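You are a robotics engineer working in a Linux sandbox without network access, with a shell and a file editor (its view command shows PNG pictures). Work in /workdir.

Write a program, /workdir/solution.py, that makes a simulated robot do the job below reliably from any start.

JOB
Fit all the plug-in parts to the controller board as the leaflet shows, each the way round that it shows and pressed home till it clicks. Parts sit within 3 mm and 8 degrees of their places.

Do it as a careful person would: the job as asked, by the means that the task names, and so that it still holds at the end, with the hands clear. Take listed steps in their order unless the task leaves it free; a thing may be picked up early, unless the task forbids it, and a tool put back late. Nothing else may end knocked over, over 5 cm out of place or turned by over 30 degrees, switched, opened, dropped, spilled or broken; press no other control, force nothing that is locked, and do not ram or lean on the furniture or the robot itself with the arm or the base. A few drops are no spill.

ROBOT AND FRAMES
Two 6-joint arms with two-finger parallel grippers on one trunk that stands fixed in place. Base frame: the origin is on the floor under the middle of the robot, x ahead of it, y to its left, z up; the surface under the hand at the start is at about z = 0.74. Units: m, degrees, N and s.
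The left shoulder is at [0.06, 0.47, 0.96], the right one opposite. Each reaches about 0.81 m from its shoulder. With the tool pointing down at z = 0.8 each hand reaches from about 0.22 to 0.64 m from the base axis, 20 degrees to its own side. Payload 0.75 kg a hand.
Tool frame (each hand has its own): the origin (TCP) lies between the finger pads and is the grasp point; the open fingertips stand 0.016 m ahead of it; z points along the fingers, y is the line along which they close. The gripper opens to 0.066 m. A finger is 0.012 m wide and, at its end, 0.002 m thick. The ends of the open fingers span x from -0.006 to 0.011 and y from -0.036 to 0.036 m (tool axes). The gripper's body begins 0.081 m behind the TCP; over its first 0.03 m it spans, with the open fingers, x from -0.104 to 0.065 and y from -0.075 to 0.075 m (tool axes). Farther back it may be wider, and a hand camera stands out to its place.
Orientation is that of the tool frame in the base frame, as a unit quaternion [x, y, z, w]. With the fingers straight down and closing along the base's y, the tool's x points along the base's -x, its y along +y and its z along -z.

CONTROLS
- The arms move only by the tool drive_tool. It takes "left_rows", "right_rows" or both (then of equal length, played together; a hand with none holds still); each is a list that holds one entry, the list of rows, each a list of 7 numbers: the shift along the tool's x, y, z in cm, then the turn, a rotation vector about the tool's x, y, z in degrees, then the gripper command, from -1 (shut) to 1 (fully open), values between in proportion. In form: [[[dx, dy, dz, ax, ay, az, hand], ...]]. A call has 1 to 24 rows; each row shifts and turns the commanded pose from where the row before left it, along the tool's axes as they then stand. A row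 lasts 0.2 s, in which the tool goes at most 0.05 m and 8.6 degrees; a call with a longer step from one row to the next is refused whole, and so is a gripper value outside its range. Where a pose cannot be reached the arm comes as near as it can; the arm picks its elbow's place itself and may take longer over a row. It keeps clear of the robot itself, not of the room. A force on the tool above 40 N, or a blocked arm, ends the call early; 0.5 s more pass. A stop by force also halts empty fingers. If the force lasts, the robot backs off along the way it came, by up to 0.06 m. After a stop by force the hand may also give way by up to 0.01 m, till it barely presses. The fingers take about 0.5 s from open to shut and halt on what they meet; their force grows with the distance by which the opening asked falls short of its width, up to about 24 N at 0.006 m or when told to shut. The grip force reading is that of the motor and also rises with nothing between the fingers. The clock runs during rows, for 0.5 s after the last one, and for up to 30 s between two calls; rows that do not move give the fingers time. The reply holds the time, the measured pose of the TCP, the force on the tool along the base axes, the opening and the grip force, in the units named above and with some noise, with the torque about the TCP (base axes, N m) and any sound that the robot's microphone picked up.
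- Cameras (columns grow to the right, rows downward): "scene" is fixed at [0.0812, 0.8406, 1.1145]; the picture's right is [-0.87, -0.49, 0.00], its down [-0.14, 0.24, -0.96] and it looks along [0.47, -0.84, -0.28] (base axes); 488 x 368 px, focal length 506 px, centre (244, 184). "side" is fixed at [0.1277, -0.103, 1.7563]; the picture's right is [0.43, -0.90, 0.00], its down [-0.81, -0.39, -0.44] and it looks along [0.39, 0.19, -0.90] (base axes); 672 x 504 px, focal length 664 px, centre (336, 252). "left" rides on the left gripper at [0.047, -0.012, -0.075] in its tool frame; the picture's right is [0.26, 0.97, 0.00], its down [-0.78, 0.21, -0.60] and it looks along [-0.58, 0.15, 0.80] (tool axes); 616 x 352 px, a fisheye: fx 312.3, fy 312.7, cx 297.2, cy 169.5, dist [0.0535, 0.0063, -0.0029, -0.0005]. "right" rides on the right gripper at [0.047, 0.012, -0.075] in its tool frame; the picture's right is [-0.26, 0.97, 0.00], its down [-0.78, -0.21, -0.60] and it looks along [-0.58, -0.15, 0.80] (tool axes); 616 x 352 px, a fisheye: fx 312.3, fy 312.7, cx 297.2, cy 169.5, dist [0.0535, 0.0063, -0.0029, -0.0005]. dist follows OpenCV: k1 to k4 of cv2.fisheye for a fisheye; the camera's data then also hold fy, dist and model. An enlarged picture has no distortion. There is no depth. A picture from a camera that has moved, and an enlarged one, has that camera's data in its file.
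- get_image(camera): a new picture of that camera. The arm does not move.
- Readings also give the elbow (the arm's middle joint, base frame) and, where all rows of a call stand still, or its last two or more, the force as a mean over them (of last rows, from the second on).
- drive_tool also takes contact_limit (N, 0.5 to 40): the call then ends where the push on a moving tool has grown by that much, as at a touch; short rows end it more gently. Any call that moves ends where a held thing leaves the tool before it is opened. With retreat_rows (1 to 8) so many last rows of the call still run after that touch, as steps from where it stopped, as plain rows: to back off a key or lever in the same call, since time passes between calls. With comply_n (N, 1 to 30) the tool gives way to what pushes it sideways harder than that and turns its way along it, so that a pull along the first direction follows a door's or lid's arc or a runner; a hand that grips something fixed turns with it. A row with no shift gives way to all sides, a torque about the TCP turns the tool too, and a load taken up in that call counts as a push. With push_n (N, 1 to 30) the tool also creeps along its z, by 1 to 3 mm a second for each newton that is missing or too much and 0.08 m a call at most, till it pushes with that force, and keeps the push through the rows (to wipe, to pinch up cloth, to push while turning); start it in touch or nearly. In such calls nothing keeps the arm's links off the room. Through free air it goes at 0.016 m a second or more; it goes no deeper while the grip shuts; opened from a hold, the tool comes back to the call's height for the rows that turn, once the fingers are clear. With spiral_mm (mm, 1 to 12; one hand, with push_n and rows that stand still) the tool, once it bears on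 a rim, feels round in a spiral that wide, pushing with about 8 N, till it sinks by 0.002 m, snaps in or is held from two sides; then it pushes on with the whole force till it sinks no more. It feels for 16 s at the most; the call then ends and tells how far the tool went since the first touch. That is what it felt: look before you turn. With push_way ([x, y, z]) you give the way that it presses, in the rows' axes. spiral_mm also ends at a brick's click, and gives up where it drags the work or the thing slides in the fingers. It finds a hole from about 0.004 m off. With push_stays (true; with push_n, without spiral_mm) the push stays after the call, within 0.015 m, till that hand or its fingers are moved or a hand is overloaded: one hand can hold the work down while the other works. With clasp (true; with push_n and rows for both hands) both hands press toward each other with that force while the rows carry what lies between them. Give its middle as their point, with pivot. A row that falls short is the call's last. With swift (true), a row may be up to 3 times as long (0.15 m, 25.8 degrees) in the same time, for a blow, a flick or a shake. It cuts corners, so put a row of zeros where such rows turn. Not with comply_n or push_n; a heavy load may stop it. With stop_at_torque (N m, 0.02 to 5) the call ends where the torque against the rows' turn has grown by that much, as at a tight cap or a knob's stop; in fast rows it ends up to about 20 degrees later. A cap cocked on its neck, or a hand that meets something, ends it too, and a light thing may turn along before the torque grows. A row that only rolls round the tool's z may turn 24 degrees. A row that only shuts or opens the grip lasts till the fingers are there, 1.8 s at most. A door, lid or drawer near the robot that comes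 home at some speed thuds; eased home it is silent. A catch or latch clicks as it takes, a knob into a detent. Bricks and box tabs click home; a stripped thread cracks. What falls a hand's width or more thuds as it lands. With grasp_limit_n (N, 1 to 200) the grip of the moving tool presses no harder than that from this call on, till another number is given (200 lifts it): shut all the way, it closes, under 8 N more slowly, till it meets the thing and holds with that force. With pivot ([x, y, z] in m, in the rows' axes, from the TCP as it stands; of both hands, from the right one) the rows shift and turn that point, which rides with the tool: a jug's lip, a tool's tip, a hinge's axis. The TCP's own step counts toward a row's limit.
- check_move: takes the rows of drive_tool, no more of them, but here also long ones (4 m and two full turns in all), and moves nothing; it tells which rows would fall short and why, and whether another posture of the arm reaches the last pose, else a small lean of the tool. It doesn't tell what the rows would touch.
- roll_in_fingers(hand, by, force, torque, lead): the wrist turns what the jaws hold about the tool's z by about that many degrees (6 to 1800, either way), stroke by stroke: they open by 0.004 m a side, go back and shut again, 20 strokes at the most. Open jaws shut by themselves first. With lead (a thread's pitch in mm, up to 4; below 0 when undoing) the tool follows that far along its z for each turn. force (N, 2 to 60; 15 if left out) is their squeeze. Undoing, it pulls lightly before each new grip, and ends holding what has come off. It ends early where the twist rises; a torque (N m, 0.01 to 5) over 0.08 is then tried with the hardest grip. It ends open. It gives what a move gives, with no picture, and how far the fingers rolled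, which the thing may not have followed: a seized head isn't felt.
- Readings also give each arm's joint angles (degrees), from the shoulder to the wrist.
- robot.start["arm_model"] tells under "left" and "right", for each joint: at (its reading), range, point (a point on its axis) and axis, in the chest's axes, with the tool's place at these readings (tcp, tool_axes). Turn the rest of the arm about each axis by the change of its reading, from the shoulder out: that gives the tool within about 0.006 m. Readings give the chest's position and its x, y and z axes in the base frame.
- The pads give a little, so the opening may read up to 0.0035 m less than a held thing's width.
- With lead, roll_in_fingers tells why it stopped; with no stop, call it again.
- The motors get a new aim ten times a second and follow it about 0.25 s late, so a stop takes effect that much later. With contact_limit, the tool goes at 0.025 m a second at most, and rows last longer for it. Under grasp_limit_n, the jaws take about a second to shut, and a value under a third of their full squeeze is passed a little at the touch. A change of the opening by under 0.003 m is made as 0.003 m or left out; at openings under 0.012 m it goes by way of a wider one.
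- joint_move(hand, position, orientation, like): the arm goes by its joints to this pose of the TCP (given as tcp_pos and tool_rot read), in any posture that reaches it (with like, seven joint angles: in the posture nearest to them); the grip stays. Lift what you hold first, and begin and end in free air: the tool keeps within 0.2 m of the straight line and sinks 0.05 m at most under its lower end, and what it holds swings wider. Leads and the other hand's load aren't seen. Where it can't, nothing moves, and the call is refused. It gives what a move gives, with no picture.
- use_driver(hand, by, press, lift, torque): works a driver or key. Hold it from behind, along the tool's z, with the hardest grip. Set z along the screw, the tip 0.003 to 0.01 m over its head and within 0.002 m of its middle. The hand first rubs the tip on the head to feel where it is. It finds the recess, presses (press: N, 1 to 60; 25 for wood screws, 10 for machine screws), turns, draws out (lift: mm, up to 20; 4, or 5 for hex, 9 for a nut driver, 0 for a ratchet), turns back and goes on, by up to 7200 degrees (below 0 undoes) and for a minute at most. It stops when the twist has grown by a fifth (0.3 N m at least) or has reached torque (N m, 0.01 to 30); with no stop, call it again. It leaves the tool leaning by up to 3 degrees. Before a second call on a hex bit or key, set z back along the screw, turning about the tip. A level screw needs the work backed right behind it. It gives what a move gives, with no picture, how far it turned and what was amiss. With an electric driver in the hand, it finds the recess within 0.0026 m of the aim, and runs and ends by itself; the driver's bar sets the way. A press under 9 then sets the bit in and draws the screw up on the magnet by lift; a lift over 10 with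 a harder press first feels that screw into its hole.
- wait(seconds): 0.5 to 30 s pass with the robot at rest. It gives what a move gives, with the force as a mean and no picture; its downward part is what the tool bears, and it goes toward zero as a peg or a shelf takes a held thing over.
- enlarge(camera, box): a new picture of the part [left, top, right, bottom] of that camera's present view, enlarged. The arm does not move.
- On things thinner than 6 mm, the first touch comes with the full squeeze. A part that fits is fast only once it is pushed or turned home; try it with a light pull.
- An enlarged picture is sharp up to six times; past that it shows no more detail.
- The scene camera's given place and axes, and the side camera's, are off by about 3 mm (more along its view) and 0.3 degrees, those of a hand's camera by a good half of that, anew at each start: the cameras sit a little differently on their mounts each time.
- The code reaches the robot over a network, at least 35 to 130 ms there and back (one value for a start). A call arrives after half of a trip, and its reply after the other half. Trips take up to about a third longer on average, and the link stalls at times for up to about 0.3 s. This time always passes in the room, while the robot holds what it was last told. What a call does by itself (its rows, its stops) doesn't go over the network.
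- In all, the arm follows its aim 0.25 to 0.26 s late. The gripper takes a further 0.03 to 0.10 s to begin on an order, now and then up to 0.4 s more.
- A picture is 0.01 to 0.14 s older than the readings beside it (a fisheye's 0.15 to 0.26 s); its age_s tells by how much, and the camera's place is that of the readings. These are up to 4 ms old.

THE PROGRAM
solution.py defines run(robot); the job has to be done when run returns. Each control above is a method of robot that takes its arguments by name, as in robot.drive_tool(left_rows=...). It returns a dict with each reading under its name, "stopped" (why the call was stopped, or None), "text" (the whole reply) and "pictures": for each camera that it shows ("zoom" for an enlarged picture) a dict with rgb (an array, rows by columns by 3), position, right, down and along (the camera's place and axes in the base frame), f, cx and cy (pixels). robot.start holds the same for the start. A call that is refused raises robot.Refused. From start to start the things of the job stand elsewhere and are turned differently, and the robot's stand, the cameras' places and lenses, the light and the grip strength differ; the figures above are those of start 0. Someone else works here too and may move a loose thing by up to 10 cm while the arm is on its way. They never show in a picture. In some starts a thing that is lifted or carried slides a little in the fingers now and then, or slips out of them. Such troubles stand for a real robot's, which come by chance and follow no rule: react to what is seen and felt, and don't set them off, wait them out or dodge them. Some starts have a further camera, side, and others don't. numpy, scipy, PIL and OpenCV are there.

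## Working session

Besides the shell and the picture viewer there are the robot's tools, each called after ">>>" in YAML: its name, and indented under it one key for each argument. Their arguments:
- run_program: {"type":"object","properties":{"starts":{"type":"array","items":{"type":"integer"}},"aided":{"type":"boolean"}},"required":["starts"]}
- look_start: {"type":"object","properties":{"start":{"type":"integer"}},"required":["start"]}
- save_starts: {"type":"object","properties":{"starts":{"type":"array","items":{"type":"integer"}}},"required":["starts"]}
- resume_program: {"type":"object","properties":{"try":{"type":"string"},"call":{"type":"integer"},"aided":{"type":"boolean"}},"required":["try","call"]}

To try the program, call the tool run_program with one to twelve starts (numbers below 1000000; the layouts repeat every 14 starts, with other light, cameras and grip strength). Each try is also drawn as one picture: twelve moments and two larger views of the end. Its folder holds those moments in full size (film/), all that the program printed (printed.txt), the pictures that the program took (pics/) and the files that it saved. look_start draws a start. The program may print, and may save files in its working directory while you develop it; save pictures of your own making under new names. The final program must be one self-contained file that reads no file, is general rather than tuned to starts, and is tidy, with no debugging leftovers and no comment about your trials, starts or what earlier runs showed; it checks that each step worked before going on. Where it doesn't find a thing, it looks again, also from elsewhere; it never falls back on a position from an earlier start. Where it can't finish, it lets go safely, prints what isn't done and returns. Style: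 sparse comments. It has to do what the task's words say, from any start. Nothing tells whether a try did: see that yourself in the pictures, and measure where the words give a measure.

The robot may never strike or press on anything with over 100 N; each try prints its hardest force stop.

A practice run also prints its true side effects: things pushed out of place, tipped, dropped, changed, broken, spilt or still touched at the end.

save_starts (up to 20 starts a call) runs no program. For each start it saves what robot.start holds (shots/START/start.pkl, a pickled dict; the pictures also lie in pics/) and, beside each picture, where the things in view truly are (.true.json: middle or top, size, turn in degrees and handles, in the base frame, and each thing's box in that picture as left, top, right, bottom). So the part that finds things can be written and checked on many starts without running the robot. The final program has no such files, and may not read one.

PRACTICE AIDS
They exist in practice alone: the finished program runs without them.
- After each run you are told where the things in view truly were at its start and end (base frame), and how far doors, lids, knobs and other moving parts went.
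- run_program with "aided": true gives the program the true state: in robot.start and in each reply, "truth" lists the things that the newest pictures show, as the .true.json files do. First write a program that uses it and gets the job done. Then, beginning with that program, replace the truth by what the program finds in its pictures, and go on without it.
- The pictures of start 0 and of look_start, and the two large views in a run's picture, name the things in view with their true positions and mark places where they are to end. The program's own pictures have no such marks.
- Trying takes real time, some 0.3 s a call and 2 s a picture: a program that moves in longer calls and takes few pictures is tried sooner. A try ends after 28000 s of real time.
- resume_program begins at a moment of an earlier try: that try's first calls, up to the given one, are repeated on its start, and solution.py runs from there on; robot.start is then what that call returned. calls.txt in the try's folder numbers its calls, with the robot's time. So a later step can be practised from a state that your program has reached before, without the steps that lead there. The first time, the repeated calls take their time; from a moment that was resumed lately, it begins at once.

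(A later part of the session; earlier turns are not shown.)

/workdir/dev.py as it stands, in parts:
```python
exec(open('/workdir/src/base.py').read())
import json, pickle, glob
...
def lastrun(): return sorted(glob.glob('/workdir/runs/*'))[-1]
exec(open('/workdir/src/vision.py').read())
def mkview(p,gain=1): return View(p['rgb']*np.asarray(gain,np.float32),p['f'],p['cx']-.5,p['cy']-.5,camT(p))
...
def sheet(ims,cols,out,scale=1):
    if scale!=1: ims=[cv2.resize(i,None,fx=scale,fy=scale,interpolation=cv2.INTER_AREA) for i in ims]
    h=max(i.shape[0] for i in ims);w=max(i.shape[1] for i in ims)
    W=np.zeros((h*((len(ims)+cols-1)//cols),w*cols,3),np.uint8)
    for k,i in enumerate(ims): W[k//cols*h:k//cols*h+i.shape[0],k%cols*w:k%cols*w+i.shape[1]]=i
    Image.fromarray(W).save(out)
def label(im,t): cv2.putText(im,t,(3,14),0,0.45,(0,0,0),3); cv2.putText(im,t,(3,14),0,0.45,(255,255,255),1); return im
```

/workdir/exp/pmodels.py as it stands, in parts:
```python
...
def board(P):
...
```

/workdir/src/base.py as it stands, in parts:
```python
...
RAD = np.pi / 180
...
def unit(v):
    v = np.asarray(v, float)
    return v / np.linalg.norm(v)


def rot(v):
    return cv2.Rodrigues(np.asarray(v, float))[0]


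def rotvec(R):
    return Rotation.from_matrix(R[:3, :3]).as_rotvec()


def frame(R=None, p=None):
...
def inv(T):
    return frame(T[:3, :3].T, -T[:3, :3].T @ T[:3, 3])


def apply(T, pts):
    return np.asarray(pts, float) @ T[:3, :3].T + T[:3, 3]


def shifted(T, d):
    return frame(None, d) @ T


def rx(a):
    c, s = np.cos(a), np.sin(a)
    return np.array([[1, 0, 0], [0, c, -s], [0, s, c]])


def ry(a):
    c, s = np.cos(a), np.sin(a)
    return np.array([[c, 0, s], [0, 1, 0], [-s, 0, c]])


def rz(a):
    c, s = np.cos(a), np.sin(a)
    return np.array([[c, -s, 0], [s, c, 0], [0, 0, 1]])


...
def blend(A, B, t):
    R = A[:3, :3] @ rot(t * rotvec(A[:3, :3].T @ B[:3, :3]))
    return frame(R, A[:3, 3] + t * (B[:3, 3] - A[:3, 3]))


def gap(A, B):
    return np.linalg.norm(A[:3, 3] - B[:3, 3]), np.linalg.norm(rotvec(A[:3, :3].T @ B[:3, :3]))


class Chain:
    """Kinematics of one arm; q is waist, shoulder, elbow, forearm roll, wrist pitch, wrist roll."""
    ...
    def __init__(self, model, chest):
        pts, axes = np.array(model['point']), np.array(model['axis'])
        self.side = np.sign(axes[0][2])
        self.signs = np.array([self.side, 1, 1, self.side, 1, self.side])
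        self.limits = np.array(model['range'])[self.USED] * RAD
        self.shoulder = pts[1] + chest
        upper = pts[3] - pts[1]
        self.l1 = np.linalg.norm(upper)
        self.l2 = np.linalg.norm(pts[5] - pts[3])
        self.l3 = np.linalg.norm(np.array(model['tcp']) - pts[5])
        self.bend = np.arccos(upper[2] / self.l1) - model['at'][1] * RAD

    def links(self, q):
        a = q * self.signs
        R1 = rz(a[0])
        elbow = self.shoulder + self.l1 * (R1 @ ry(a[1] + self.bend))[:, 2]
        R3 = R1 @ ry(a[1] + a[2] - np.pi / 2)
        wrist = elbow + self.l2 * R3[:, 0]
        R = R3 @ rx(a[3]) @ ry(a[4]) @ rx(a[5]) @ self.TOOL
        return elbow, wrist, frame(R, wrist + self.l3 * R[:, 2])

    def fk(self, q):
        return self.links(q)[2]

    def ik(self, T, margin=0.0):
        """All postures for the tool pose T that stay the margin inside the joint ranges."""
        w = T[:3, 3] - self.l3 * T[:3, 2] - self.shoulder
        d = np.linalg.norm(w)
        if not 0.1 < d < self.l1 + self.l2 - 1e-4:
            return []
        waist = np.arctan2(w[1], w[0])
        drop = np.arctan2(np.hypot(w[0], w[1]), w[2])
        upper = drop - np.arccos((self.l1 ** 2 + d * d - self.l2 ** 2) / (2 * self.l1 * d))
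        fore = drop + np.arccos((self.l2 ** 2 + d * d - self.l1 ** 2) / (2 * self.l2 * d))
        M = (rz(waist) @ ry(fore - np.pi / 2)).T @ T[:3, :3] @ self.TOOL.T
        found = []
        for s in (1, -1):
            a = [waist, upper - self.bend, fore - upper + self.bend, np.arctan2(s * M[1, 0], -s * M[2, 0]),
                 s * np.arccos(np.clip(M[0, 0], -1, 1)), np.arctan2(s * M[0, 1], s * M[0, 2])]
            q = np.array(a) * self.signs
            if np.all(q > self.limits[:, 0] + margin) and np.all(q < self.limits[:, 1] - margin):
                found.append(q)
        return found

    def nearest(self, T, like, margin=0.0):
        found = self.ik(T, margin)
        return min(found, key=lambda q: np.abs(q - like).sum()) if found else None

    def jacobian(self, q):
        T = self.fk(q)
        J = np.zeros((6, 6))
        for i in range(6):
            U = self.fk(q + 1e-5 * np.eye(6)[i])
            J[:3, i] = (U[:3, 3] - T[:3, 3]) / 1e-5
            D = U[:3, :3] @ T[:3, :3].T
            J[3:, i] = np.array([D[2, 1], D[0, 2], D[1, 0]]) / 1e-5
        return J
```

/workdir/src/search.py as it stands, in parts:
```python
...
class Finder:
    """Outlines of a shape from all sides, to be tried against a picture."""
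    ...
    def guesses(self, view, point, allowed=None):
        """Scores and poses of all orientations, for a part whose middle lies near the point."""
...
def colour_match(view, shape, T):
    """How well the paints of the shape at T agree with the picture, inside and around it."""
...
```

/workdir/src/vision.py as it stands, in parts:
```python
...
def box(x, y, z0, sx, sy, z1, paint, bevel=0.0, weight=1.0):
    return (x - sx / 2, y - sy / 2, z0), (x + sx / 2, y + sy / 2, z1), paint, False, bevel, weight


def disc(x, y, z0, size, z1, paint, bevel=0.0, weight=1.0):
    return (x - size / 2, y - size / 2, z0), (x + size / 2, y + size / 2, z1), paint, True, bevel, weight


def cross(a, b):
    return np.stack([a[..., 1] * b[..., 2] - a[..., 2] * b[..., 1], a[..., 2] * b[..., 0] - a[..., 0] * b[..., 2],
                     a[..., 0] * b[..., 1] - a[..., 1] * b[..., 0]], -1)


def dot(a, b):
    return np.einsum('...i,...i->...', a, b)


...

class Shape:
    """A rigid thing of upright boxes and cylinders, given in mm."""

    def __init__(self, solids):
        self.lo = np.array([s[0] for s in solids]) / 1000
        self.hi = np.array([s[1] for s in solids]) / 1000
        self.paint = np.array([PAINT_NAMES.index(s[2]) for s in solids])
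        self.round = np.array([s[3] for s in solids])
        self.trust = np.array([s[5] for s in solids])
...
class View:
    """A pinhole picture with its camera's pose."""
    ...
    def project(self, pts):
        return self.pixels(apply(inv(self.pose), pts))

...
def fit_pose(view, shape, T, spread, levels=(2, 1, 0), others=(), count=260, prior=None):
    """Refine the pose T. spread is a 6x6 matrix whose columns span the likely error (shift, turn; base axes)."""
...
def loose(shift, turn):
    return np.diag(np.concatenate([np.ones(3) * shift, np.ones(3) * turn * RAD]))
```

```bash
cd /workdir
cat > src/models.py <<'EOF'


# ---------------------------------------------------------------- the parts and the board (mm)

def pin_rows(n, length):
    solids = []
    for x in (9.5, -9.5):
        solids.append(box(x, 0, 6, 3.35, length, 9.5, 'black', 0.2, 0.7))
        solids += [box(x, (k - (n - 1) / 2) * 2.54, 0, 0.8, 0.8, 6, 'gold', 0, 0.25) for k in range(n)]
    return solids


def crosswise(solids):
    return [((a[1], a[0], a[2]), (b[1], b[0], b[2]), *rest) for a, b, *rest in solids]


def driver_solids(paint):
    return [box(0, 0, 9.5, 23, 30, 11.1, paint, 0.25), box(0, -2.05, 11.1, 8.9, 13.9, 13.6, 'black', 0.25),
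            disc(0, 11.05, 11.1, 5.3, 14.6, 'white', 0.25)] + pin_rows(11, 27.8)


DRIVER_PAINTS = ('red', 'purple', 'blue', 'yellow')
SOLIDS = {paint + ' driver': driver_solids(paint) for paint in DRIVER_PAINTS}
SOLIDS.update({
    'heat sink': [box(0, 0, 1.8, 14, 14, 4.8, 'metal', 0.15)] + [box(x, 0, 0, 2, 14, 1.8, 'metal', 0.15) for x in (6, -6)] +
                 [box(k * 3.18, 0, 4.8, 1.28, 14, 16.7, 'metal', 0.15) for k in range(-2, 3)],
    'processor': [box(0, 0, 9.5, 51, 23, 11.1, 'teal', 0.25), box(2.95, 0, 11.1, 9.85, 9.8, 12.3, 'black', 0.25),
                  box(-22.55, 0, 11.1, 7.4, 7.8, 14.5, 'metal', 0.4), box(16, 0, 11.1, 4.1, 4.1, 13.1, 'white', 0.25)] +
                 crosswise(pin_rows(19, 48.4)),
    'regulator': [box(0, 0, 9.5, 23, 25, 11.1, 'white', 0.25), box(0, -3.7, 11.1, 10.6, 11, 17.4, 'black', 1.2),
                  disc(0, 7.65, 11.1, 6.6, 18.5, 'metal', 0.5)] + pin_rows(9, 22.7),
    'relay': [box(0, 0, 7, 22, 16, 29, 'orange', 0.9)] + [box(x, 0, 0, 0.8, 9.4, 7, 'metal', 0.1, 0.6) for x in (7.5, -7.5)],
    'plug': [box(0, 0, 7, 22, 12, 21, 'green', 0.8), box(0, 0, 0, 19.6, 7.5, 7.8, 'green', 0.8)] +
            [box((k - 1.5) * 5.08, -6.02, 11.1, 3, 0.04, 15.1, 'black') for k in range(4)] +
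            [disc((k - 1.5) * 5.08, 0, 21, 3.4, 21.04, 'metal') for k in range(4)],
    'knob': [disc(0, 0, 0, 18, 15.8, 'black', 0.5), disc(0, 0, -0.04, 6.4, 0, 'hole', 0, 2)],
    'stand': [box(0, 0, 0, 30, 16, 9, 'pink', 0.3), box(0, 0, 9, 16, 2.1, 9.04, 'black')],
})
SOLIDS.update({paint + ' fuse': [box(0, 0, 7, 19, 5, 19.2, paint, 0.7)] +
               [box(x, 0, 0, 5.6, 0.7, 7, 'metal', 0.1, 0.6) for x in (4.6, -4.6)] for paint in ('red', 'blue')})
PCB = 21.6


def board_solids():
    def patch(x, y, sx, sy, paint, layer=1):
        return [box(x, y, PCB, sx, sy, PCB + 0.02 * layer, paint)]

    def socket(x, y, sx, sy, top, slot, paint='black', inside='black', weight=2):
        return [box(x, y, PCB, sx, sy, top, paint, 0.2), box(x, y, top, *slot, top + 0.04, inside, 0, weight)]

    solids = [box(0, 0, 0, 230, 155, 11.2, 'slate', 0.8, 0.3), box(0, 0, PCB - 1.6, 210, 135, PCB, 'pcb', 0.2)]
    for k, paint in enumerate(DRIVER_PAINTS):
        x = -80 + 40 * k
        solids += patch(x, 6, 29.2, 35.3, paint) + [disc(x, 17.26, PCB, 6.2, PCB + 0.04, 'white')]
        solids += socket(x, 53, 23.2, 11.3, 31.5, (20, 7.9), 'green', 'pcb', 1)
        for s in (9.5, -9.5):
            solids += socket(x + s, 6, 4.16, 29.5, 30.05, (1.4, 26.7))
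    solids += patch(-66, -43, 58.1, 29.1, 'teal') + patch(-98.5, -43, 6.2, 9.3, 'white')
    solids += patch(-2, -43, 29.3, 30.4, 'white') + patch(-2, -47, 11, 11, 'black', 2) + [disc(-2, -35.5, PCB, 6.5, PCB + 0.04, 'grey')]
    for s in (1, -1):
        solids += socket(-66, -43 + s * 9.5, 49.85, 4.16, 30.05, (46.9, 1.4))
        solids += socket(-2 + s * 9.5, -43, 4.16, 24.4, 30.05, (1.4, 21.7))
        solids += socket(84 + s * 7.5, -43, 9.4, 17.4, 32.5, (1.6, 9.5))
    for y, paint in ((50, 'red'), (10, 'blue')):
        solids += patch(84, y, 30.2, 16.3, paint) + socket(84, y, 21, 7.4, 31.5, (14.7, 1.4))
    return solids + [box(42, -43, PCB, 13.9, 13.9, 28.6, 'metal', 0.4), disc(42, -43, 28.6, 6, 40.6, 'metal', 0.6)]


SHAPES = {kind: Shape(solids) for kind, solids in SOLIDS.items()}
BOARD = Shape(board_solids())
EOF
cat > src/arm.py <<'EOF'


# ---------------------------------------------------------------- the arms

def camera_pose(pic):
    u, _, v = np.linalg.svd(np.stack([pic['right'], pic['down'], pic['along']], 1))
    return frame(u @ v, pic['position'])


def twist(x, about):
    turn = rot(x[3:])
    return frame(turn, about + x[:3] - turn @ about)


def lever(r):
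    """Maps a twist about a point to the twist about the point r away from it."""
    A = np.eye(6)
    A[:3, 3:] = np.cross(np.eye(3), r).T
    return A


class Arm:
    """One arm. Joint vectors are true angles; what the motors read lies off by the offset."""
    EYE = np.array([0.047, 0, -0.075])

    def __init__(self, robot, name):
        self.robot, self.name = robot, name
        self.chain = Chain(robot.start['arm_model'][name], np.array(robot.start['chest position']))
        self.offset, self.skew, self.grip = np.zeros(6), np.eye(4), 1.0
        self.lag = np.array([[0, 0, .3, 0], [0, .08, .3, .05], [0, .08, .2, .04], [0, .5, .3, 0], [0, .5, .3, 0], [0, 0, .3, 0]]) * RAD
        self.lag_doubt = np.array([np.diag([.1, s, .15, s / 2]) ** 2 for s in (0, .05, .08, .6, .6, .6)]) * RAD ** 2
        self.read(robot.start)
        self.aim = self.reading.copy()

    def read(self, reply):
        self.reply = reply
        angles = np.array(self.value('joint angles'))[Chain.USED] * RAD
        self.told = blend(frame(Rotation.from_quat(self.value('tool_rot')).as_matrix()), self.chain.fk(angles), 0.6)
        self.told[:3, 3] = self.value('tcp_pos')
        fine = self.chain.nearest(self.told, angles, -0.1)
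        self.reading = fine if fine is not None and np.abs(fine - angles).max() < RAD else angles

    def value(self, key):
        return self.reply[self.name + '_' + key]

    @property
    def q(self):
        return self.reading + self.offset

    @property
    def pose(self):
        return self.chain.fk(self.q)

    def lag_terms(self, q, way):
        load = self.chain.load(q)
        return np.stack([np.ones(6), load, -way, -way * np.abs(load)], 1)

    def lag_at(self, q, way):
        """How far the joints come to rest from their aims, having moved that way."""
        return dot(self.lag, self.lag_terms(q, way))

    def learn_lag(self, way):
        terms = self.lag_terms(self.q, way)
        for j in np.flatnonzero(np.abs(way) > 0.99):
            P, f = self.lag_doubt[j], terms[j]
            gain = P @ f / (f @ P @ f + (0.15 * RAD) ** 2)
            self.lag[j] += gain * np.clip(self.reading[j] - self.aim[j] - self.lag[j] @ f, -RAD, RAD)
            self.lag_doubt[j] = P - np.outer(gain, f @ P) + np.diag([(0.03 * RAD) ** 2, 0, 0, 0])

    def play(self, aims, grip=None, **options):
        """Send the motors through these aims, a row each."""
        grips = np.broadcast_to(self.grip if grip is None else grip, len(aims))
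        self.grip = float(grips[-1])
        rows, at = [], self.chain.fk(self.aim)
        for aim, g in zip(aims, grips):
            to = self.chain.fk(aim)
            d, a = gap(at, to)
            n = int(max(d / 0.048, a / (8.4 * RAD))) + 1
            for U in [blend(at, to, (i + 1) / n) for i in range(n)]:
                step = inv(at) @ U
                rows.append([*(step[:3, 3] * 100).tolist(), *(rotvec(step) / RAD).tolist(), float(g)])
                at = U
        self.aim = np.array(aims[-1])
        for k in range(0, len(rows), 24):
            self.read(self.robot.drive_tool(**{self.name + '_rows': [rows[k:k + 24]]}, **options))
            if self.reply['stopped']:
                self.aim = self.reading.copy()
                return False
        return True

    def jump(self, q):
        """A move by the joints, which also ties the commanded pose to a known one."""
        aim = q - self.offset - self.lag_at(q, np.zeros(6))
        T = self.chain.fk(aim)
        self.read(self.robot.joint_move(hand=self.name, position=T[:3, 3].tolist(), like=np.insert(aim / RAD, 2, 0).tolist(),
                                        orientation=Rotation.from_matrix(T[:3, :3]).as_quat().tolist()))
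        self.aim = aim

    def follow(self, path, rest=1, grip=None, **options):
        """Go through the postures, a row each, with the aims set ahead by the joints' friction."""
        path = np.array(path)
        way, last, run, aims = np.zeros(6), self.q, np.zeros(6), []
        for q in path:
            step = q - last
            moves = np.abs(step) > 0.04 * RAD
            run = np.where(moves, np.where(np.sign(step) == way, run + step, step), run)
            way, last = np.where(moves, np.sign(step), way), np.where(moves, q, last)
            aims.append(q - self.offset - self.lag_at(q, way))
        done = self.play(aims + aims[-1:] * rest, grip, **options)
        if done and rest:
            self.learn_lag(way * (np.abs(run) > 1.2 * RAD))
        return done

    def sweep(self, a, b, pace=1.0):
        """Postures between a and b, spaced to suit a row."""
        poses = [self.chain.fk(a + (b - a) * t) for t in np.linspace(0, 1, 7)]
        longest = 6 * np.max([gap(A, B) for A, B in zip(poses, poses[1:])], 0)
        n = int(max(longest[0] / 0.04, longest[1] / (7 * RAD), np.abs(b - a).max() / (11 * RAD)) / pace) + 1
        return [a + (b - a) * (i + 1) / n for i in range(n)]

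    def straight(self, A, B, step, like=None):
        d, a = gap(A, B)
        n = int(max(d / step, a / (6 * RAD))) + 1
        path = [self.q if like is None else like]
        for i in range(n):
            path.append(self.chain.nearest(blend(A, B, (i + 1) / n), path[-1]))
            if path[-1] is None:
                return None
        return path[1:]

    def look(self, box):
        self.read(self.robot.enlarge(camera=self.name, box=[int(b) for b in box]))
        pic = self.reply['pictures']['zoom']
        mount = inv(self.chain.fk(self.reading)) @ camera_pose(pic)
        view = View(pic['rgb'], pic['f'], pic['cx'] - 0.5, pic['cy'] - 0.5, self.pose @ self.skew @ mount)
        view.arm, view.reading, view.mount = self, self.reading, mount
        return view


class Calibration:
    """Works out the joints' offsets, the cameras' seats and the board's pose from sightings of the board."""
    ARM = np.concatenate([np.array([1.2, .6, .6, 3, 1.5, 2.5]) * RAD, [.0018] * 3, [.2 * RAD] * 3])
    BOARD = np.array([.03, .03, .002, .1 * RAD, .1 * RAD, 6 * RAD])
    NOISE = np.diag([2e-4] * 3 + [.06 * RAD] * 3) ** 2

    def __init__(self, arms, board):
        self.arms, self.first, self.board = arms, board, board
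        self.x, self.sightings = np.zeros(30), []
        self.stiff = np.diag(np.concatenate([self.BOARD, self.ARM, self.ARM]) ** -2.0)
        self.doubt = np.linalg.inv(self.stiff)

    def terms(self, arm, reading):
        """The tool's pose, and how the unknowns shift the seen board against the true one."""
        k = 6 + 12 * self.arms.index(arm)
        tool, middle = arm.chain.fk(reading + arm.offset), apply(self.board, BOARD.middle)
        J = np.zeros((6, 30))
        J[:, :6] = -np.eye(6)
        J[:, k:k + 6] = lever(middle - tool[:3, 3]) @ arm.chain.jacobian(reading + arm.offset)
        J[:, k + 6:k + 12] = lever(middle - apply(tool, arm.EYE)) @ np.kron(np.eye(2), tool[:3, :3])
        A = lever(middle - tool[:3, 3])
        return tool, J, A @ self.NOISE @ A.T

    def spread(self, view):
        _, J, noise = self.terms(view.arm, view.reading)
        return np.linalg.cholesky(J @ self.doubt @ J.T + 4 * noise)

    def add(self, view, T, covariance):
        self.sightings.append((view.arm, view.reading, view.mount @ inv(view.pose) @ T, covariance))
        for _ in range(3 if len(self.sightings) < 12 else 1):
            H, g = self.stiff.copy(), -self.stiff @ self.x
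            for arm, reading, seen, cov in self.sightings[:16] + self.sightings[16:][-40:]:
                tool, J, noise = self.terms(arm, reading)
                U = tool @ arm.skew @ seen
                miss = np.concatenate([apply(U, BOARD.middle) - apply(self.board, BOARD.middle), rotvec(U @ inv(self.board))])
                W = np.linalg.inv(cov + noise)
                if seen is not self.sightings[-1][2]:
                    W = W / max(1, np.sqrt(miss @ W @ miss) / 4)
                H += J.T @ W @ J
                g -= J.T @ W @ miss
            self.doubt = np.linalg.inv(H)
            self.x += self.doubt @ g
            self.board = twist(self.x[:6], apply(self.first, BOARD.middle)) @ self.first
            for arm, x in zip(self.arms, self.x[6:].reshape(2, 12)):
                arm.offset, arm.skew = x[:6].copy(), twist(x[6:], arm.EYE)
        view.pose = view.arm.chain.fk(view.reading + view.arm.offset) @ view.arm.skew @ view.mount
        return view.pose @ inv(view.mount) @ self.sightings[-1][2]
EOF
python3 - <<'EOF'
s=open('/workdir/src/base.py').read()
old=s[s.index("    def jacobian(self, q):"):]
new='''    def axes(self, q):
        """Each joint's axis, and a point on it."""
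        a = q * self.signs
        elbow, wrist, T = self.links(q)
        R1 = rz(a[0])
        R4 = R1 @ ry(a[1] + a[2] - np.pi / 2) @ rx(a[3])
        axes = np.array([Z, R1[:, 1], R1[:, 1], R4[:, 0], R4[:, 1], T[:3, 2]]) * self.signs[:, None]
        return axes, np.array([self.shoulder, self.shoulder, elbow, wrist, wrist, wrist]), T

    def jacobian(self, q):
        axes, points, T = self.axes(q)
        return np.vstack([cross(axes, T[:3, 3] - points).T, axes.T])

    def load(self, q):
        """Rough torque of the arm's own weight on each joint."""
        axes, p, T = self.axes(q)
        masses = ((0.8, 0.3 * p[1] + 0.7 * p[2], 2), (0.75, 0.45 * p[2] + 0.55 * p[3], 3), (0.95, apply(T, [-0.01, 0, -0.115]), 6))
        return sum(m * -9.81 * cross(axes, c - p)[:, 2] * (np.arange(6) < n) for m, c, n in masses)
'''
s=s.replace(old,new)
v=open('/workdir/src/vision.py').read()
a=v.index("def cross(a, b)"); b=v.index("class Shape")
s=s.replace("def rot(v):",v[a:b]+"def rot(v):")
open('/workdir/src/vision.py','w').write(v[:a]+v[b:]); open('/workdir/src/base.py','w').write(s)
EOF
cat >> dev.py <<'EOF'
for _f in ('models','search','arm'): exec(open('/workdir/src/%s.py'%_f).read())
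EOF
cat > tmp/ct.py <<'EOF'
exec(open('dev.py').read())
import time,types
res=pickle.load(open('tmp/bviews.pkl','rb'))
for run,(T0,out) in res.items():
    st=pickle.load(open('shots/%s/start.pkl'%run[9:],'rb')); robot=types.SimpleNamespace(start=st)
    arms=[Arm(robot,'left'),Arm(robot,'right')]; cal=Calibration(arms,shifted(T0,[.005,-.004,0]))
    L=[l for l in pickle.load(open('runs/%s/log.pkl'%run,'rb')) if l['kind']=='pic']
    t0=time.time(); E=[]
    for i in [k+o for k in range(24) for o in (0,24)]:
        l=L[i]; A=arms[l['h']=='right']; A.read(l['r']); pic=l['pic']
        mount=inv(A.chain.fk(A.reading))@camera_pose(pic)
        v=View(pic['rgb'],pic['f'],pic['cx']-.5,pic['cy']-.5,A.pose@A.skew@mount); v.arm,v.reading,v.mount=A,A.reading,mount
        T,q,cov=fit_pose(v,BOARD,cal.board,3*cal.spread(v),(4,4,3,3,2,2,1,1,0) if len(cal.sightings)<6 else (2,1,1,0),count=600)
        p=apply(inv(cal.board),A.pose[:3,3])*[1,1,0]
        E.append([*(apply(T,p)-apply(cal.board,p))*1e3,gap(T,cal.board)[1]/RAD,q])
        if q>.35: cal.add(v,T,cov)
    E=np.array(E); print(np.round(E[:14],2).T); print(np.round(E[14:].std(0),2),E[:,4].min(),time.time()-t0)
    print(np.round(apply(cal.board,[0,0,0]),4),rotvec(cal.board@inv(T0))/RAD)
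    for A in arms: print(np.round(A.offset/RAD,2),np.round((apply(A.skew,A.EYE)-A.EYE)*1e3,1))
    print(np.round(np.sqrt(np.diag(cal.doubt))*np.tile([1e3]*3+[1/RAD]*3,5),2))
EOF
python3 tmp/ct.py
```

```text
[[-2.21 -0.67 -0.3  -1.44  0.55 -0.21  0.88 -0.82  0.34  0.19 -0.11 -0.05 -0.18 -0.08]
 [ 3.13 -7.83 -1.79  1.16 -0.71  0.19 -0.27 -0.45 -0.01  0.18  0.13 -0.14 -0.12  0.08]
 [ 3.3  -2.1   0.21  0.5   0.44 -0.03 -0.06 -0.69  0.44  0.14  0.04  0.12 -0.22 -0.14]
 [ 2.91  5.83  0.14  0.13  0.22  0.1   0.07  0.13  0.02  0.08  0.05  0.13  0.04  0.08]
 [ 0.49  0.55  0.48  0.51  0.53  0.51  0.54  0.62  0.48  0.56  0.49  0.48  0.5   0.49]]
[0.32 0.29 0.21 0.06 0.04] 0.44656740435731723 4.152348518371582
[0.5573 0.0326 0.7521] [ 0.0115 -0.0524  0.0627]
[ 0.34  0.15 -0.08 -1.67  0.85 -1.04] [ 3.4 -1.6  0.6]
[-1.08 -0.3   0.17  3.44  0.64  2.42] [-1.1 -0.   2.1]
[0.2  0.21 0.44 0.03 0.03 0.03 0.33 0.92 0.9  0.02 0.03 0.2  0.1  0.19 0.25 0.03 0.03 0.2  0.29 0.9  0.97 0.03 0.03 0.2  0.08 0.18 0.22 0.02 0.02 0.2 ]
[[-7.74  1.02  0.69  0.92  1.27  0.99  0.23  0.06 -0.02 -0.5  -0.03 -0.1   0.47 -0.38]
 [ 2.18 -4.94  0.11 -2.93 -1.19 -0.36 -0.88 -0.12  0.49 -0.59 -0.24 -0.09  0.13 -0.36]
 [ 1.08 -0.91  0.13 -0.84  0.02  0.38  0.46  0.41  0.07  0.2  -0.03 -0.19  0.53  0.09]
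 [ 1.76  4.58  0.42  0.56  0.17  0.22  0.24  0.09  0.07  0.14  0.09  0.05  0.08  0.14]
 [ 0.5   0.47  0.57  0.55  0.53  0.5   0.56  0.48  0.51  0.55  0.55  0.48  0.48  0.48]]
[0.15 0.18 0.17 0.04 0.05] 0.3679312686447796 4.145002603530884
[0.536  0.0223 0.7487] [0.1189 0.3393 0.6076]
[ 0.07  0.65 -0.52 -0.48  0.77 -0.55] [-2.2  0.4 -0.4]
[ 0.97  0.29  0.17 -2.15 -1.02 -1.18] [-1.1  0.3  0.3]
[0.19 0.21 0.42 0.03 0.03 0.03 0.32 0.94 0.92 0.02 0.03 0.2  0.1  0.19 0.24 0.03 0.03 0.2  0.31 0.82 0.86 0.03 0.03 0.2  0.08 0.18 0.22 0.02 0.02 0.2 ]
```

```bash
cd /workdir && python3 - <<'EOF'
s=open('src/base.py').read()
s=s.replace("        self.shoulder = pts[1] + chest\n","        self.shoulder = pts[1] + chest\n        self.stand = np.eye(4)\n")
s=s.replace("        return elbow, wrist, frame(R, wrist + self.l3 * R[:, 2])","        return apply(self.stand, elbow), apply(self.stand, wrist), self.stand @ frame(R, wrist + self.l3 * R[:, 2])")
s=s.replace("        w = T[:3, 3] - self.l3","        T = inv(self.stand) @ T\n        w = T[:3, 3] - self.l3")
open('src/base.py','w').write(s)
s=open('src/arm.py').read()
s=s.replace("        self.chain = Chain(robot.start['arm_model'][name], np.array(robot.start['chest position']))\n",
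"        self.chain, self.motors = (Chain(robot.start['arm_model'][name], np.array(robot.start['chest position'])) for _ in range(2))\n")
s=s.replace("self.chain.fk(angles), 0.6)","self.motors.fk(angles), 0.6)").replace("self.chain.nearest(self.told","self.motors.nearest(self.told")
s=s.replace("self.chain.fk(self.aim)","self.motors.fk(self.aim)").replace("self.chain.fk(aim)","self.motors.fk(aim)").replace("inv(self.chain.fk(self.reading))","inv(self.motors.fk(self.reading))")
s=s.replace("BOARD = np.array([.03, .03, .002, .1 * RAD, .1 * RAD, 6 * RAD])","STAND = np.array([.015, .015, .003, .4 * RAD, .4 * RAD, 4 * RAD])")
s=s.replace("self.arms, self.first, self.board = arms, board, board","self.arms, self.board = arms, board").replace("[self.BOARD, self.ARM","[self.STAND, self.ARM")
s=s.replace("J[:, :6] = -np.eye(6)","J[:, :6] = np.eye(6)")
s=s.replace("            self.board = twist(self.x[:6], apply(self.first, BOARD.middle)) @ self.first\n","")
s=s.replace("twist(x[6:], arm.EYE)\n","twist(x[6:], arm.EYE)\n                arm.chain.stand = twist(self.x[:6], apply(self.board, BOARD.middle))\n")
s=s.replace("the cameras' seats and the board's pose from sightings of the board","the cameras' seats and the robot's stand from sightings of the board")
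open('src/arm.py','w').write(s)
EOF
sed -i 's/mount=inv(A.chain.fk/mount=inv(A.motors.fk/; s/print(np.round(apply(cal.board.*/print(cal.x[:3],cal.x[3:6]\/RAD)/' tmp/ct.py; python3 tmp/ct.py | grep -A2 '^\[0\.[0-9][0-9] 0' | head -12
cat > exp/lab.py <<'EOF'
import pickle, time
np.set_printoptions(precision=2,suppress=True,linewidth=200)
LOG=[]
def save(): pickle.dump(LOG,open('log.pkl','wb'))
def tool(p,az,tilt,roll=0): return frame(rz(az*RAD)@ry(np.pi-tilt*RAD)@rz(roll*RAD),p)
_play=Arm.play
def _p(s,aims,grip=None,**o):
    a0=s.aim.copy(); q0=s.reading.copy(); r=_play(s,aims,grip,**o)
    LOG.append(dict(kind='move',h=s.name,aims=np.array(aims),a0=a0,q0=q0,q=s.reading.copy(),pose=s.pose,o=o,r={k:v for k,v in s.reply.items() if k!='truth'})); return r
Arm.play=_p
def keep(v,tag,items=()):
    LOG.append(dict(kind='pic',tag=tag,rgb=v.rgb.astype(np.uint8),f=v.f,c=v.centre,pose=v.pose.copy(),tool=v.arm.pose,items=list(items),width=v.arm.value('gripper_width')))
def go(A,T,pace=1,**o):
    q=A.chain.nearest(T,A.q,3*RAD); return A.follow(A.sweep(A.q,q,pace),**o)
def line(A,T,step=.01,start=None,**o): return A.follow(A.straight(A.pose if start is None else start,T,step),**o)
def err(A,T): return np.concatenate([(A.pose[:3,3]-T[:3,3])*1e3,rotvec(A.pose@inv(T))/RAD])
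def see_board(cal,A,others=(),box=(160,0,440,280),v=None):
    v=v or A.look(box)
    T,q,cov=fit_pose(v,BOARD,cal.board,3*cal.spread(v),(4,4,3,3,2,2,1,1,0) if sum(s[0] is A for s in cal.sightings)<3 else (3,2,1,1,0),others,600)
    if q>.33: T=cal.add(v,T,cov)
    return v,T,q
def setup(robot):
    L,R=Arm(robot,'left'),Arm(robot,'right'); t=robot.start['truth'][0]
    cal=Calibration([L,R],frame(rz(t['yaw']*RAD),[*t['centre'][:2],.752]))
    for A,s in ((R,-1),(L,1)): A.jump(A.chain.nearest(tool([.33,s*.33,1.0],0,0),A.q))
    return L,R,cal
def calibrate(cal,A):
    b=cal.board[:3,3]+[0,0,.02]; d=b-A.chain.shoulder; az=np.arctan2(d[1],d[0])/RAD; out=[]
    for da,t,r,h in ((0,10,0,.11),(35,35,-60,.09),(-35,35,60,.09),(0,40,0,.10),(0,15,70,.09),(0,15,-70,.09)):
        for k in range(6):
            T=tool(b-unit(d*[1,1,0])*.015*k,az+da,t,r)@frame(None,[.03,0,-h])
            if A.chain.nearest(T,A.q,5*RAD) is not None: break
        go(A,T,rest=2); out.append(see_board(cal,A)[2])
    print('cal',np.array(out),A.offset/RAD)
FINDERS={}
def locate(v,kind,p,K=8,up=None,others=()):
    if kind not in FINDERS: FINDERS[kind]=Finder(SHAPES[kind])
    f=FINDERS[kind]; sc,ax,mid=f.guesses(v,p,None if up is None else lambda ax:ax[:,2,:]@up>.9); out=[]; used=[]
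    for i in np.argsort(-sc)[:400]:
        if any(np.trace(ax[i].T@u)>1+2*np.cos(22*RAD) for u in used): continue
        used.append(ax[i]); R=rot(rotvec(ax[i].astype(float)))
        T,q,_=fit_pose(v,f.shape,frame(R,mid[i]-R@f.shape.middle),loose(.006,15),(2,2,1,1,0),others,count=140)
        out.append((q+.5*colour_match(v,f.shape,T),q,T))
        if len(used)>=K: break
    _,q,T=max(out,key=lambda o:o[0]); T,q,_=fit_pose(v,f.shape,T,loose(.003,5),(1,0,0),others,count=400)
    return T,q
def run(robot):
    import traceback
    try: main(robot)
    except Exception: print(traceback.format_exc()[-700:])
    finally: save()
EOF
cat > exp/e6.py <<'EOF'
def main(robot):
    L,R,cal=setup(robot)
    calibrate(cal,R); go(R,tool([.33,-.33,1.0],0,0)); calibrate(cal,L)
    # the right hand looks at the left fingers
    p=np.array([.36,0,.90])
    for roll,g in ((0,1),(0,-1),(-90,-1),(-90,0),(-45,-.4),(90,0)):
        go(L,tool(p,-90,30,roll),grip=g,rest=4)
        keep(L.look([160,0,440,280]),'own')
        go(R,tool(p+[0,-.09,-.005],90,40,0),rest=2); v=R.look([160,0,440,280]); keep(v,'fingers',[('L',L.pose,L.value('gripper_width'),g)])
        go(R,tool(p+[0,-.16,.0],90,40,0),rest=0)
    go(R,tool([.33,-.33,1.0],0,0))
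    for g in (1,.6,.2,0,-.2,-.4,-.6,-.8,-1):
        L.play([L.aim]*3,g); keep(L.look([160,0,440,280]),'own'); print(g,L.value('gripper_width'),L.value('finger_force'),end='; ')
    print(L.lag.T/RAD); print(R.lag.T/RAD)
    rng=np.random.default_rng(0)
    T0=tool([.55,.03,.86],-10,35)
    for k in range(8):
        T=shifted(T0,rng.uniform(-.003,.003,3)); line(L,shifted(T,[0,0,.02]),.01,rest=0); line(L,T,.004,start=shifted(T,[0,0,.02]),rest=2); a=err(L,T); line(L,T,rest=2); print(a,err(L,T))
EOF
cat mk.sh; ./mk.sh src/base.py src/vision.py src/models.py src/search.py src/arm.py exp/lab.py exp/e6.py
```

```text
[0.32 0.29 0.21 0.06 0.04] 0.4469781320512063 3.71832275390625
[ 0.0067 -0.0066 -0.0001] [-0.013   0.06   -0.0638]
[ 0.34  0.14 -0.08 -1.68  0.85 -1.04] [ 3.4 -1.6  0.6]
--
[0.15 0.18 0.18 0.04 0.05] 0.36880594655952464 3.635856866836548
[ 0.0059 -0.0053  0.0037] [-0.1284 -0.3806 -0.6038]
[ 0.07  0.69 -0.52 -0.47  0.77 -0.55] [-2.2  0.4 -0.4]
#!/bin/bash
cat "$@" > /workdir/solution.py && python3 -m py_compile /workdir/solution.py
```

>>> run_program:
  starts: [0]
  aided: true

```text
start 0: the program ran to its end; ended at 7 s after 4 calls; force stops 0; side effects: none; picture: runs/013_start0/film.png
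truly, at the start (base frame, m): controller board middle [0.559, 0.03, 0.772], turned -90.0 degrees; red driver module middle [0.631, 0.382, 0.759], turned 159.0 degrees; heat sink middle [0.547, 0.268, 0.76], turned 129.0 degrees; green terminal plug middle [0.445, 0.16, 0.758], turned -56.0 degrees; purple driver module middle [0.617, 0.273, 0.759], turned 42.0 degrees; heat sink middle [0.673, 0.327, 0.76], turned 122.0 degrees; green terminal plug middle [0.424, 0.044, 0.758], turned 131.0 degrees; blue driver module middle [0.513, 0.221, 0.759], turned -23.0 degrees; heat sink middle [0.611, 0.216, 0.76], turned 135.0 degrees; green terminal plug middle [0.442, 0.112, 0.758], turned 76.0 degrees; yellow driver module middle [0.673, 0.24, 0.759], turned 44.0 degrees; heat sink middle [0.643, 0.169, 0.76], turned -150.0 degrees; green terminal plug middle [0.428, 0.276, 0.758], turned -90.0 degrees; teal processor module middle [0.614, -0.166, 0.759], turned 124.0 degrees; white regulator module middle [0.646, -0.303, 0.761], turned -125.0 degrees; orange relay middle [0.509, -0.191, 0.76], turned 132.0 degrees
truly, at the end (base frame, m): controller board middle [0.559, 0.03, 0.772], turned -90.0 degrees; red driver module middle [0.631, 0.382, 0.759], turned 159.0 degrees; heat sink middle [0.547, 0.268, 0.76], turned 129.0 degrees; green terminal plug middle [0.445, 0.16, 0.758], turned -56.0 degrees; purple driver module middle [0.617, 0.273, 0.759], turned 42.0 degrees; heat sink middle [0.673, 0.327, 0.76], turned 122.0 degrees; green terminal plug middle [0.424, 0.044, 0.758], turned 131.0 degrees; blue driver module middle [0.513, 0.221, 0.759], turned -23.0 degrees; heat sink middle [0.611, 0.216, 0.76], turned 135.0 degrees; green terminal plug middle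 [0.442, 0.112, 0.758], turned 76.0 degrees; yellow driver module middle [0.673, 0.24, 0.759], turned 44.0 degrees; heat sink middle [0.643, 0.169, 0.76], turned -150.0 degrees; green terminal plug middle [0.428, 0.276, 0.758], turned -90.0 degrees; teal processor module middle [0.614, -0.166, 0.759], turned 124.0 degrees; white regulator module middle [0.646, -0.303, 0.761], turned -125.0 degrees; orange relay middle [0.509, -0.191, 0.76], turned 132.0 degrees
,T,rest=2); out.append(see_board(cal,A)[2])
                               ~~~~~~~~~^^^^^^^
  File "solution.py", line 795, in see_board
    v=v or A.look(box)
           ~~~~~~^^^^^
  File "solution.py", line 723, in look
    self.read(self.robot.enlarge(camera=self.name, box=[int(b) for b in box]))
    ~~~~~~~~~^^^^^^^^^^^^^^^^^^^^^^^^^^^^^^^^^^^^^^^^^^^^^^^^^^^^^^^^^^^^^^^^^
  File "solution.py", line 628, in read
    angles = np.array(self.value('joint angles'))[Chain.USED] * RAD
                      ~~~~~~~~~~^^^^^^^^^^^^^^^^
  File "solution.py", line 635, in value
    return self.reply[self.name + '_' + key]
           ~~~~~~~~~~^^^^^^^^^^^^^^^^^^^^^^^
KeyError: 'right_joint angles'
```

```bash
cd /workdir && python3 - <<'EOF'
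s=open('src/arm.py').read()
s=s.replace("""        self.read(self.robot.enlarge(camera=self.name, box=[int(b) for b in box]))
        pic = self.reply['pictures']['zoom']
""","""        pic = self.robot.enlarge(camera=self.name, box=[int(b) for b in box])['pictures']['zoom']
        self.note(pic['position'] - self.told[:3, :3] @ self.eye)
""")
s=s.replace("""        self.told[:3, 3] = self.value('tcp_pos')
        fine = self.motors.nearest(self.told, angles, -0.1)
        self.reading = fine if fine is not None and np.abs(fine - angles).max() < RAD else angles
""","""        self.reading = angles
        self.note(self.value('tcp_pos'))

    def note(self, tcp):
        self.told[:3, 3] = tcp
        fine = self.motors.nearest(self.told, self.reading, -0.1)
        if fine is not None and np.abs(fine - self.reading).max() < RAD:
            self.reading = fine
""")
s=s.replace("        self.aim = self.reading.copy()\n\n    def read","        self.aim = self.reading.copy()\n        self.eye = apply(inv(self.told), robot.start['pictures'][name]['position'])\n\n    def read")
s=s.replace("    EYE = np.array([0.047, 0, -0.075])\n","").replace("arm.EYE","arm.eye")
open('src/arm.py','w').write(s)
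EOF
cat > mk.sh <<'EOF'
#!/bin/bash
cd /workdir; cat src/base.py src/vision.py src/models.py src/search.py src/arm.py "$@" > /workdir/solution.py && python3 -m py_compile /workdir/solution.py
EOF
./mk.sh exp/lab.py exp/e6.py; cat runs/013_start0/calls.txt | cut -c1-200; python3 - <<'EOF'
exec(open('/workdir/dev.py').read())
import types
for s in range(0,6):
    st=pickle.load(open('/workdir/shots/%d/start.pkl'%s,'rb')); robot=types.SimpleNamespace(start=st)
    print([np.round(Arm(robot,h).eye*1e3,2) for h in ('left','right')])
EOF
```

```text
1 1.9 s joint_move
2 3.1 s joint_move
3 6.6 s drive_tool
4 6.7 s enlarge
[array([ 47.1 , -12.61, -75.26]), array([ 46.9 ,  12.57, -74.42])]
[array([ 47.07, -12.46, -75.32]), array([ 47.36,  12.38, -73.99])]
[array([ 47.23, -12.59, -75.4 ]), array([ 47.3 ,  11.87, -74.51])]
[array([ 47.23, -12.64, -75.23]), array([ 47.26,  12.15, -74.82])]
[array([ 47.12, -12.33, -75.31]), array([ 46.88,  12.66, -74.21])]
[array([ 47.07, -12.54, -75.43]), array([ 47.23,  12.4 , -74.21])]
```

>>> run_program:
  starts: [0]
  aided: true

```text
start 0: the program ran to its end; ended at 169 s after 103 calls; force stops 0; side effects: none; picture: runs/014_start0/film.png
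truly, at the start (base frame, m): controller board middle [0.559, 0.03, 0.772], turned -90.0 degrees; red driver module middle [0.631, 0.382, 0.759], turned 159.0 degrees; heat sink middle [0.547, 0.268, 0.76], turned 129.0 degrees; green terminal plug middle [0.445, 0.16, 0.758], turned -56.0 degrees; purple driver module middle [0.617, 0.273, 0.759], turned 42.0 degrees; heat sink middle [0.673, 0.327, 0.76], turned 122.0 degrees; green terminal plug middle [0.424, 0.044, 0.758], turned 131.0 degrees; blue driver module middle [0.513, 0.221, 0.759], turned -23.0 degrees; heat sink middle [0.611, 0.216, 0.76], turned 135.0 degrees; green terminal plug middle [0.442, 0.112, 0.758], turned 76.0 degrees; yellow driver module middle [0.673, 0.24, 0.759], turned 44.0 degrees; heat sink middle [0.643, 0.169, 0.76], turned -150.0 degrees; green terminal plug middle [0.428, 0.276, 0.758], turned -90.0 degrees; teal processor module middle [0.614, -0.166, 0.759], turned 124.0 degrees; white regulator module middle [0.646, -0.303, 0.761], turned -125.0 degrees; orange relay middle [0.509, -0.191, 0.76], turned 132.0 degrees
truly, at the end (base frame, m): controller board middle [0.559, 0.03, 0.772], turned -90.0 degrees; red driver module middle [0.631, 0.382, 0.759], turned 159.0 degrees; heat sink middle [0.547, 0.268, 0.76], turned 129.0 degrees; green terminal plug middle [0.445, 0.16, 0.758], turned -56.0 degrees; purple driver module middle [0.617, 0.273, 0.759], turned 42.0 degrees; heat sink middle [0.673, 0.327, 0.76], turned 122.0 degrees; green terminal plug middle [0.424, 0.044, 0.758], turned 131.0 degrees; blue driver module middle [0.513, 0.221, 0.759], turned -23.0 degrees; heat sink middle [0.611, 0.216, 0.76], turned 135.0 degrees; green terminal plug middle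 [0.442, 0.112, 0.758], turned 76.0 degrees; yellow driver module middle [0.673, 0.24, 0.759], turned 44.0 degrees; heat sink middle [0.643, 0.169, 0.76], turned -150.0 degrees; green terminal plug middle [0.428, 0.276, 0.758], turned -90.0 degrees; teal processor module middle [0.614, -0.166, 0.759], turned 124.0 degrees; white regulator module middle [0.646, -0.303, 0.761], turned -125.0 degrees; orange relay middle [0.509, -0.191, 0.76], turned 132.0 degrees
cal [0.51 0.5  0.61 0.5  0.53 0.48] [-0.65 -0.05 -0.01  3.38  0.6   2.5 ]
cal [0.54 0.5  0.48 0.46 0.55 0.48] [ 0.3   0.03  0.01 -1.68  0.84 -1.09]
1 0.066 0.0; 0.6 0.0531 0.0; 0.2 0.0399 0.0; 0 0.033 0.0; -0.2 0.0261 0.0; -0.4 0.0201 0.0; -0.6 0.0129 0.1; -0.8 0.0059 0.0; -1 0.0 19.2; [[ 0.01 -0.02  0.09  0.11 -0.07 -0.11]
 [ 0.    0.14  0.14  0.81  0.4  -0.27]
 [ 0.29  0.3   0.22 -0.07  0.24  0.26]
 [ 0.    0.05  0.04  0.19 -0.51  0.03]]
[[ 0.05 -0.08  0.36 -0.06  0.06  0.02]
 [ 0.    0.14  0.1   0.68  0.27  0.42]
 [ 0.15  0.32  0.24  0.19 -0.03  0.44]
 [ 0.    0.05  0.01  0.16  0.22 -0.1 ]]
[-1.14  0.37  0.47 -0.08  0.04 -0.22] [-1.24  1.07 -2.8   0.1   0.2   0.08]
[-1.17  2.11 -2.8   0.33  0.28  0.12] [-0.18  0.79 -2.11  0.33 -0.03 -0.34]
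[-0.53  1.92 -1.88  0.41  0.08  0.29] [ 0.46  0.72  0.2   0.18 -0.13  0.11]
[-1.05  0.76 -1.82  0.03  0.05 -0.2 ] [-1.25  1.36 -2.81  0.17  0.16 -0.17]
[-0.85  1.83  0.34 -0.06  0.09  0.  ] [-0.55  2.06 -2.53  0.43  0.39  0.05]
[-1.44  2.29 -3.79  0.35  0.27 -0.08] [-1.15  1.4  -3.69  0.39  0.29 -0.17]
[-1.2   2.87 -3.4   0.42  0.58  0.19] [ 0.29  1.52 -3.51  0.02  0.04  0.14]
[-1.03  1.95 -2.23  0.12  0.22 -0.01] [-1.04  1.95 -3.14  0.12  0.23 -0.07]
```

```bash
cd /workdir && cat >> dev.py <<'EOF'
def lview(l): return View(l['rgb'],l['f'],*l['c'],l['pose'])
def loadlog(run=None): return pickle.load(open((run or lastrun())+'/log.pkl','rb'))
EOF
cat > tmp/fg.py <<'EOF'
exec(open('dev.py').read())
L=loadlog('runs/014_start0'); ims=[]
for l in L:
    if l['kind']=='pic' and l['tag']=='fingers':
        v=lview(l); _,T,w,g=l['items'][0]; im=l['rgb'].copy()
        for k,c in enumerate(((255,0,0),(0,255,0),(0,0,255))):
            a,b=v.project(apply(T,[[0,0,0],np.eye(3)[k]*.016])); cv2.line(im,tuple(a.astype(int).tolist()),tuple(b.astype(int).tolist()),c,1)
        ims.append(label(im,'%.4f'%w))
sheet(ims,3,'tmp/a.png',.85)
ims=[label(l['rgb'].copy(),'%.4f'%l['width']) for l in L if l['kind']=='pic' and l['tag']=='own'][6:]
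sheet(ims[::2]+[ims[-2]],3,'tmp/b.png',.6)
EOF
python3 tmp/fg.py
```

```text
(no output)
```

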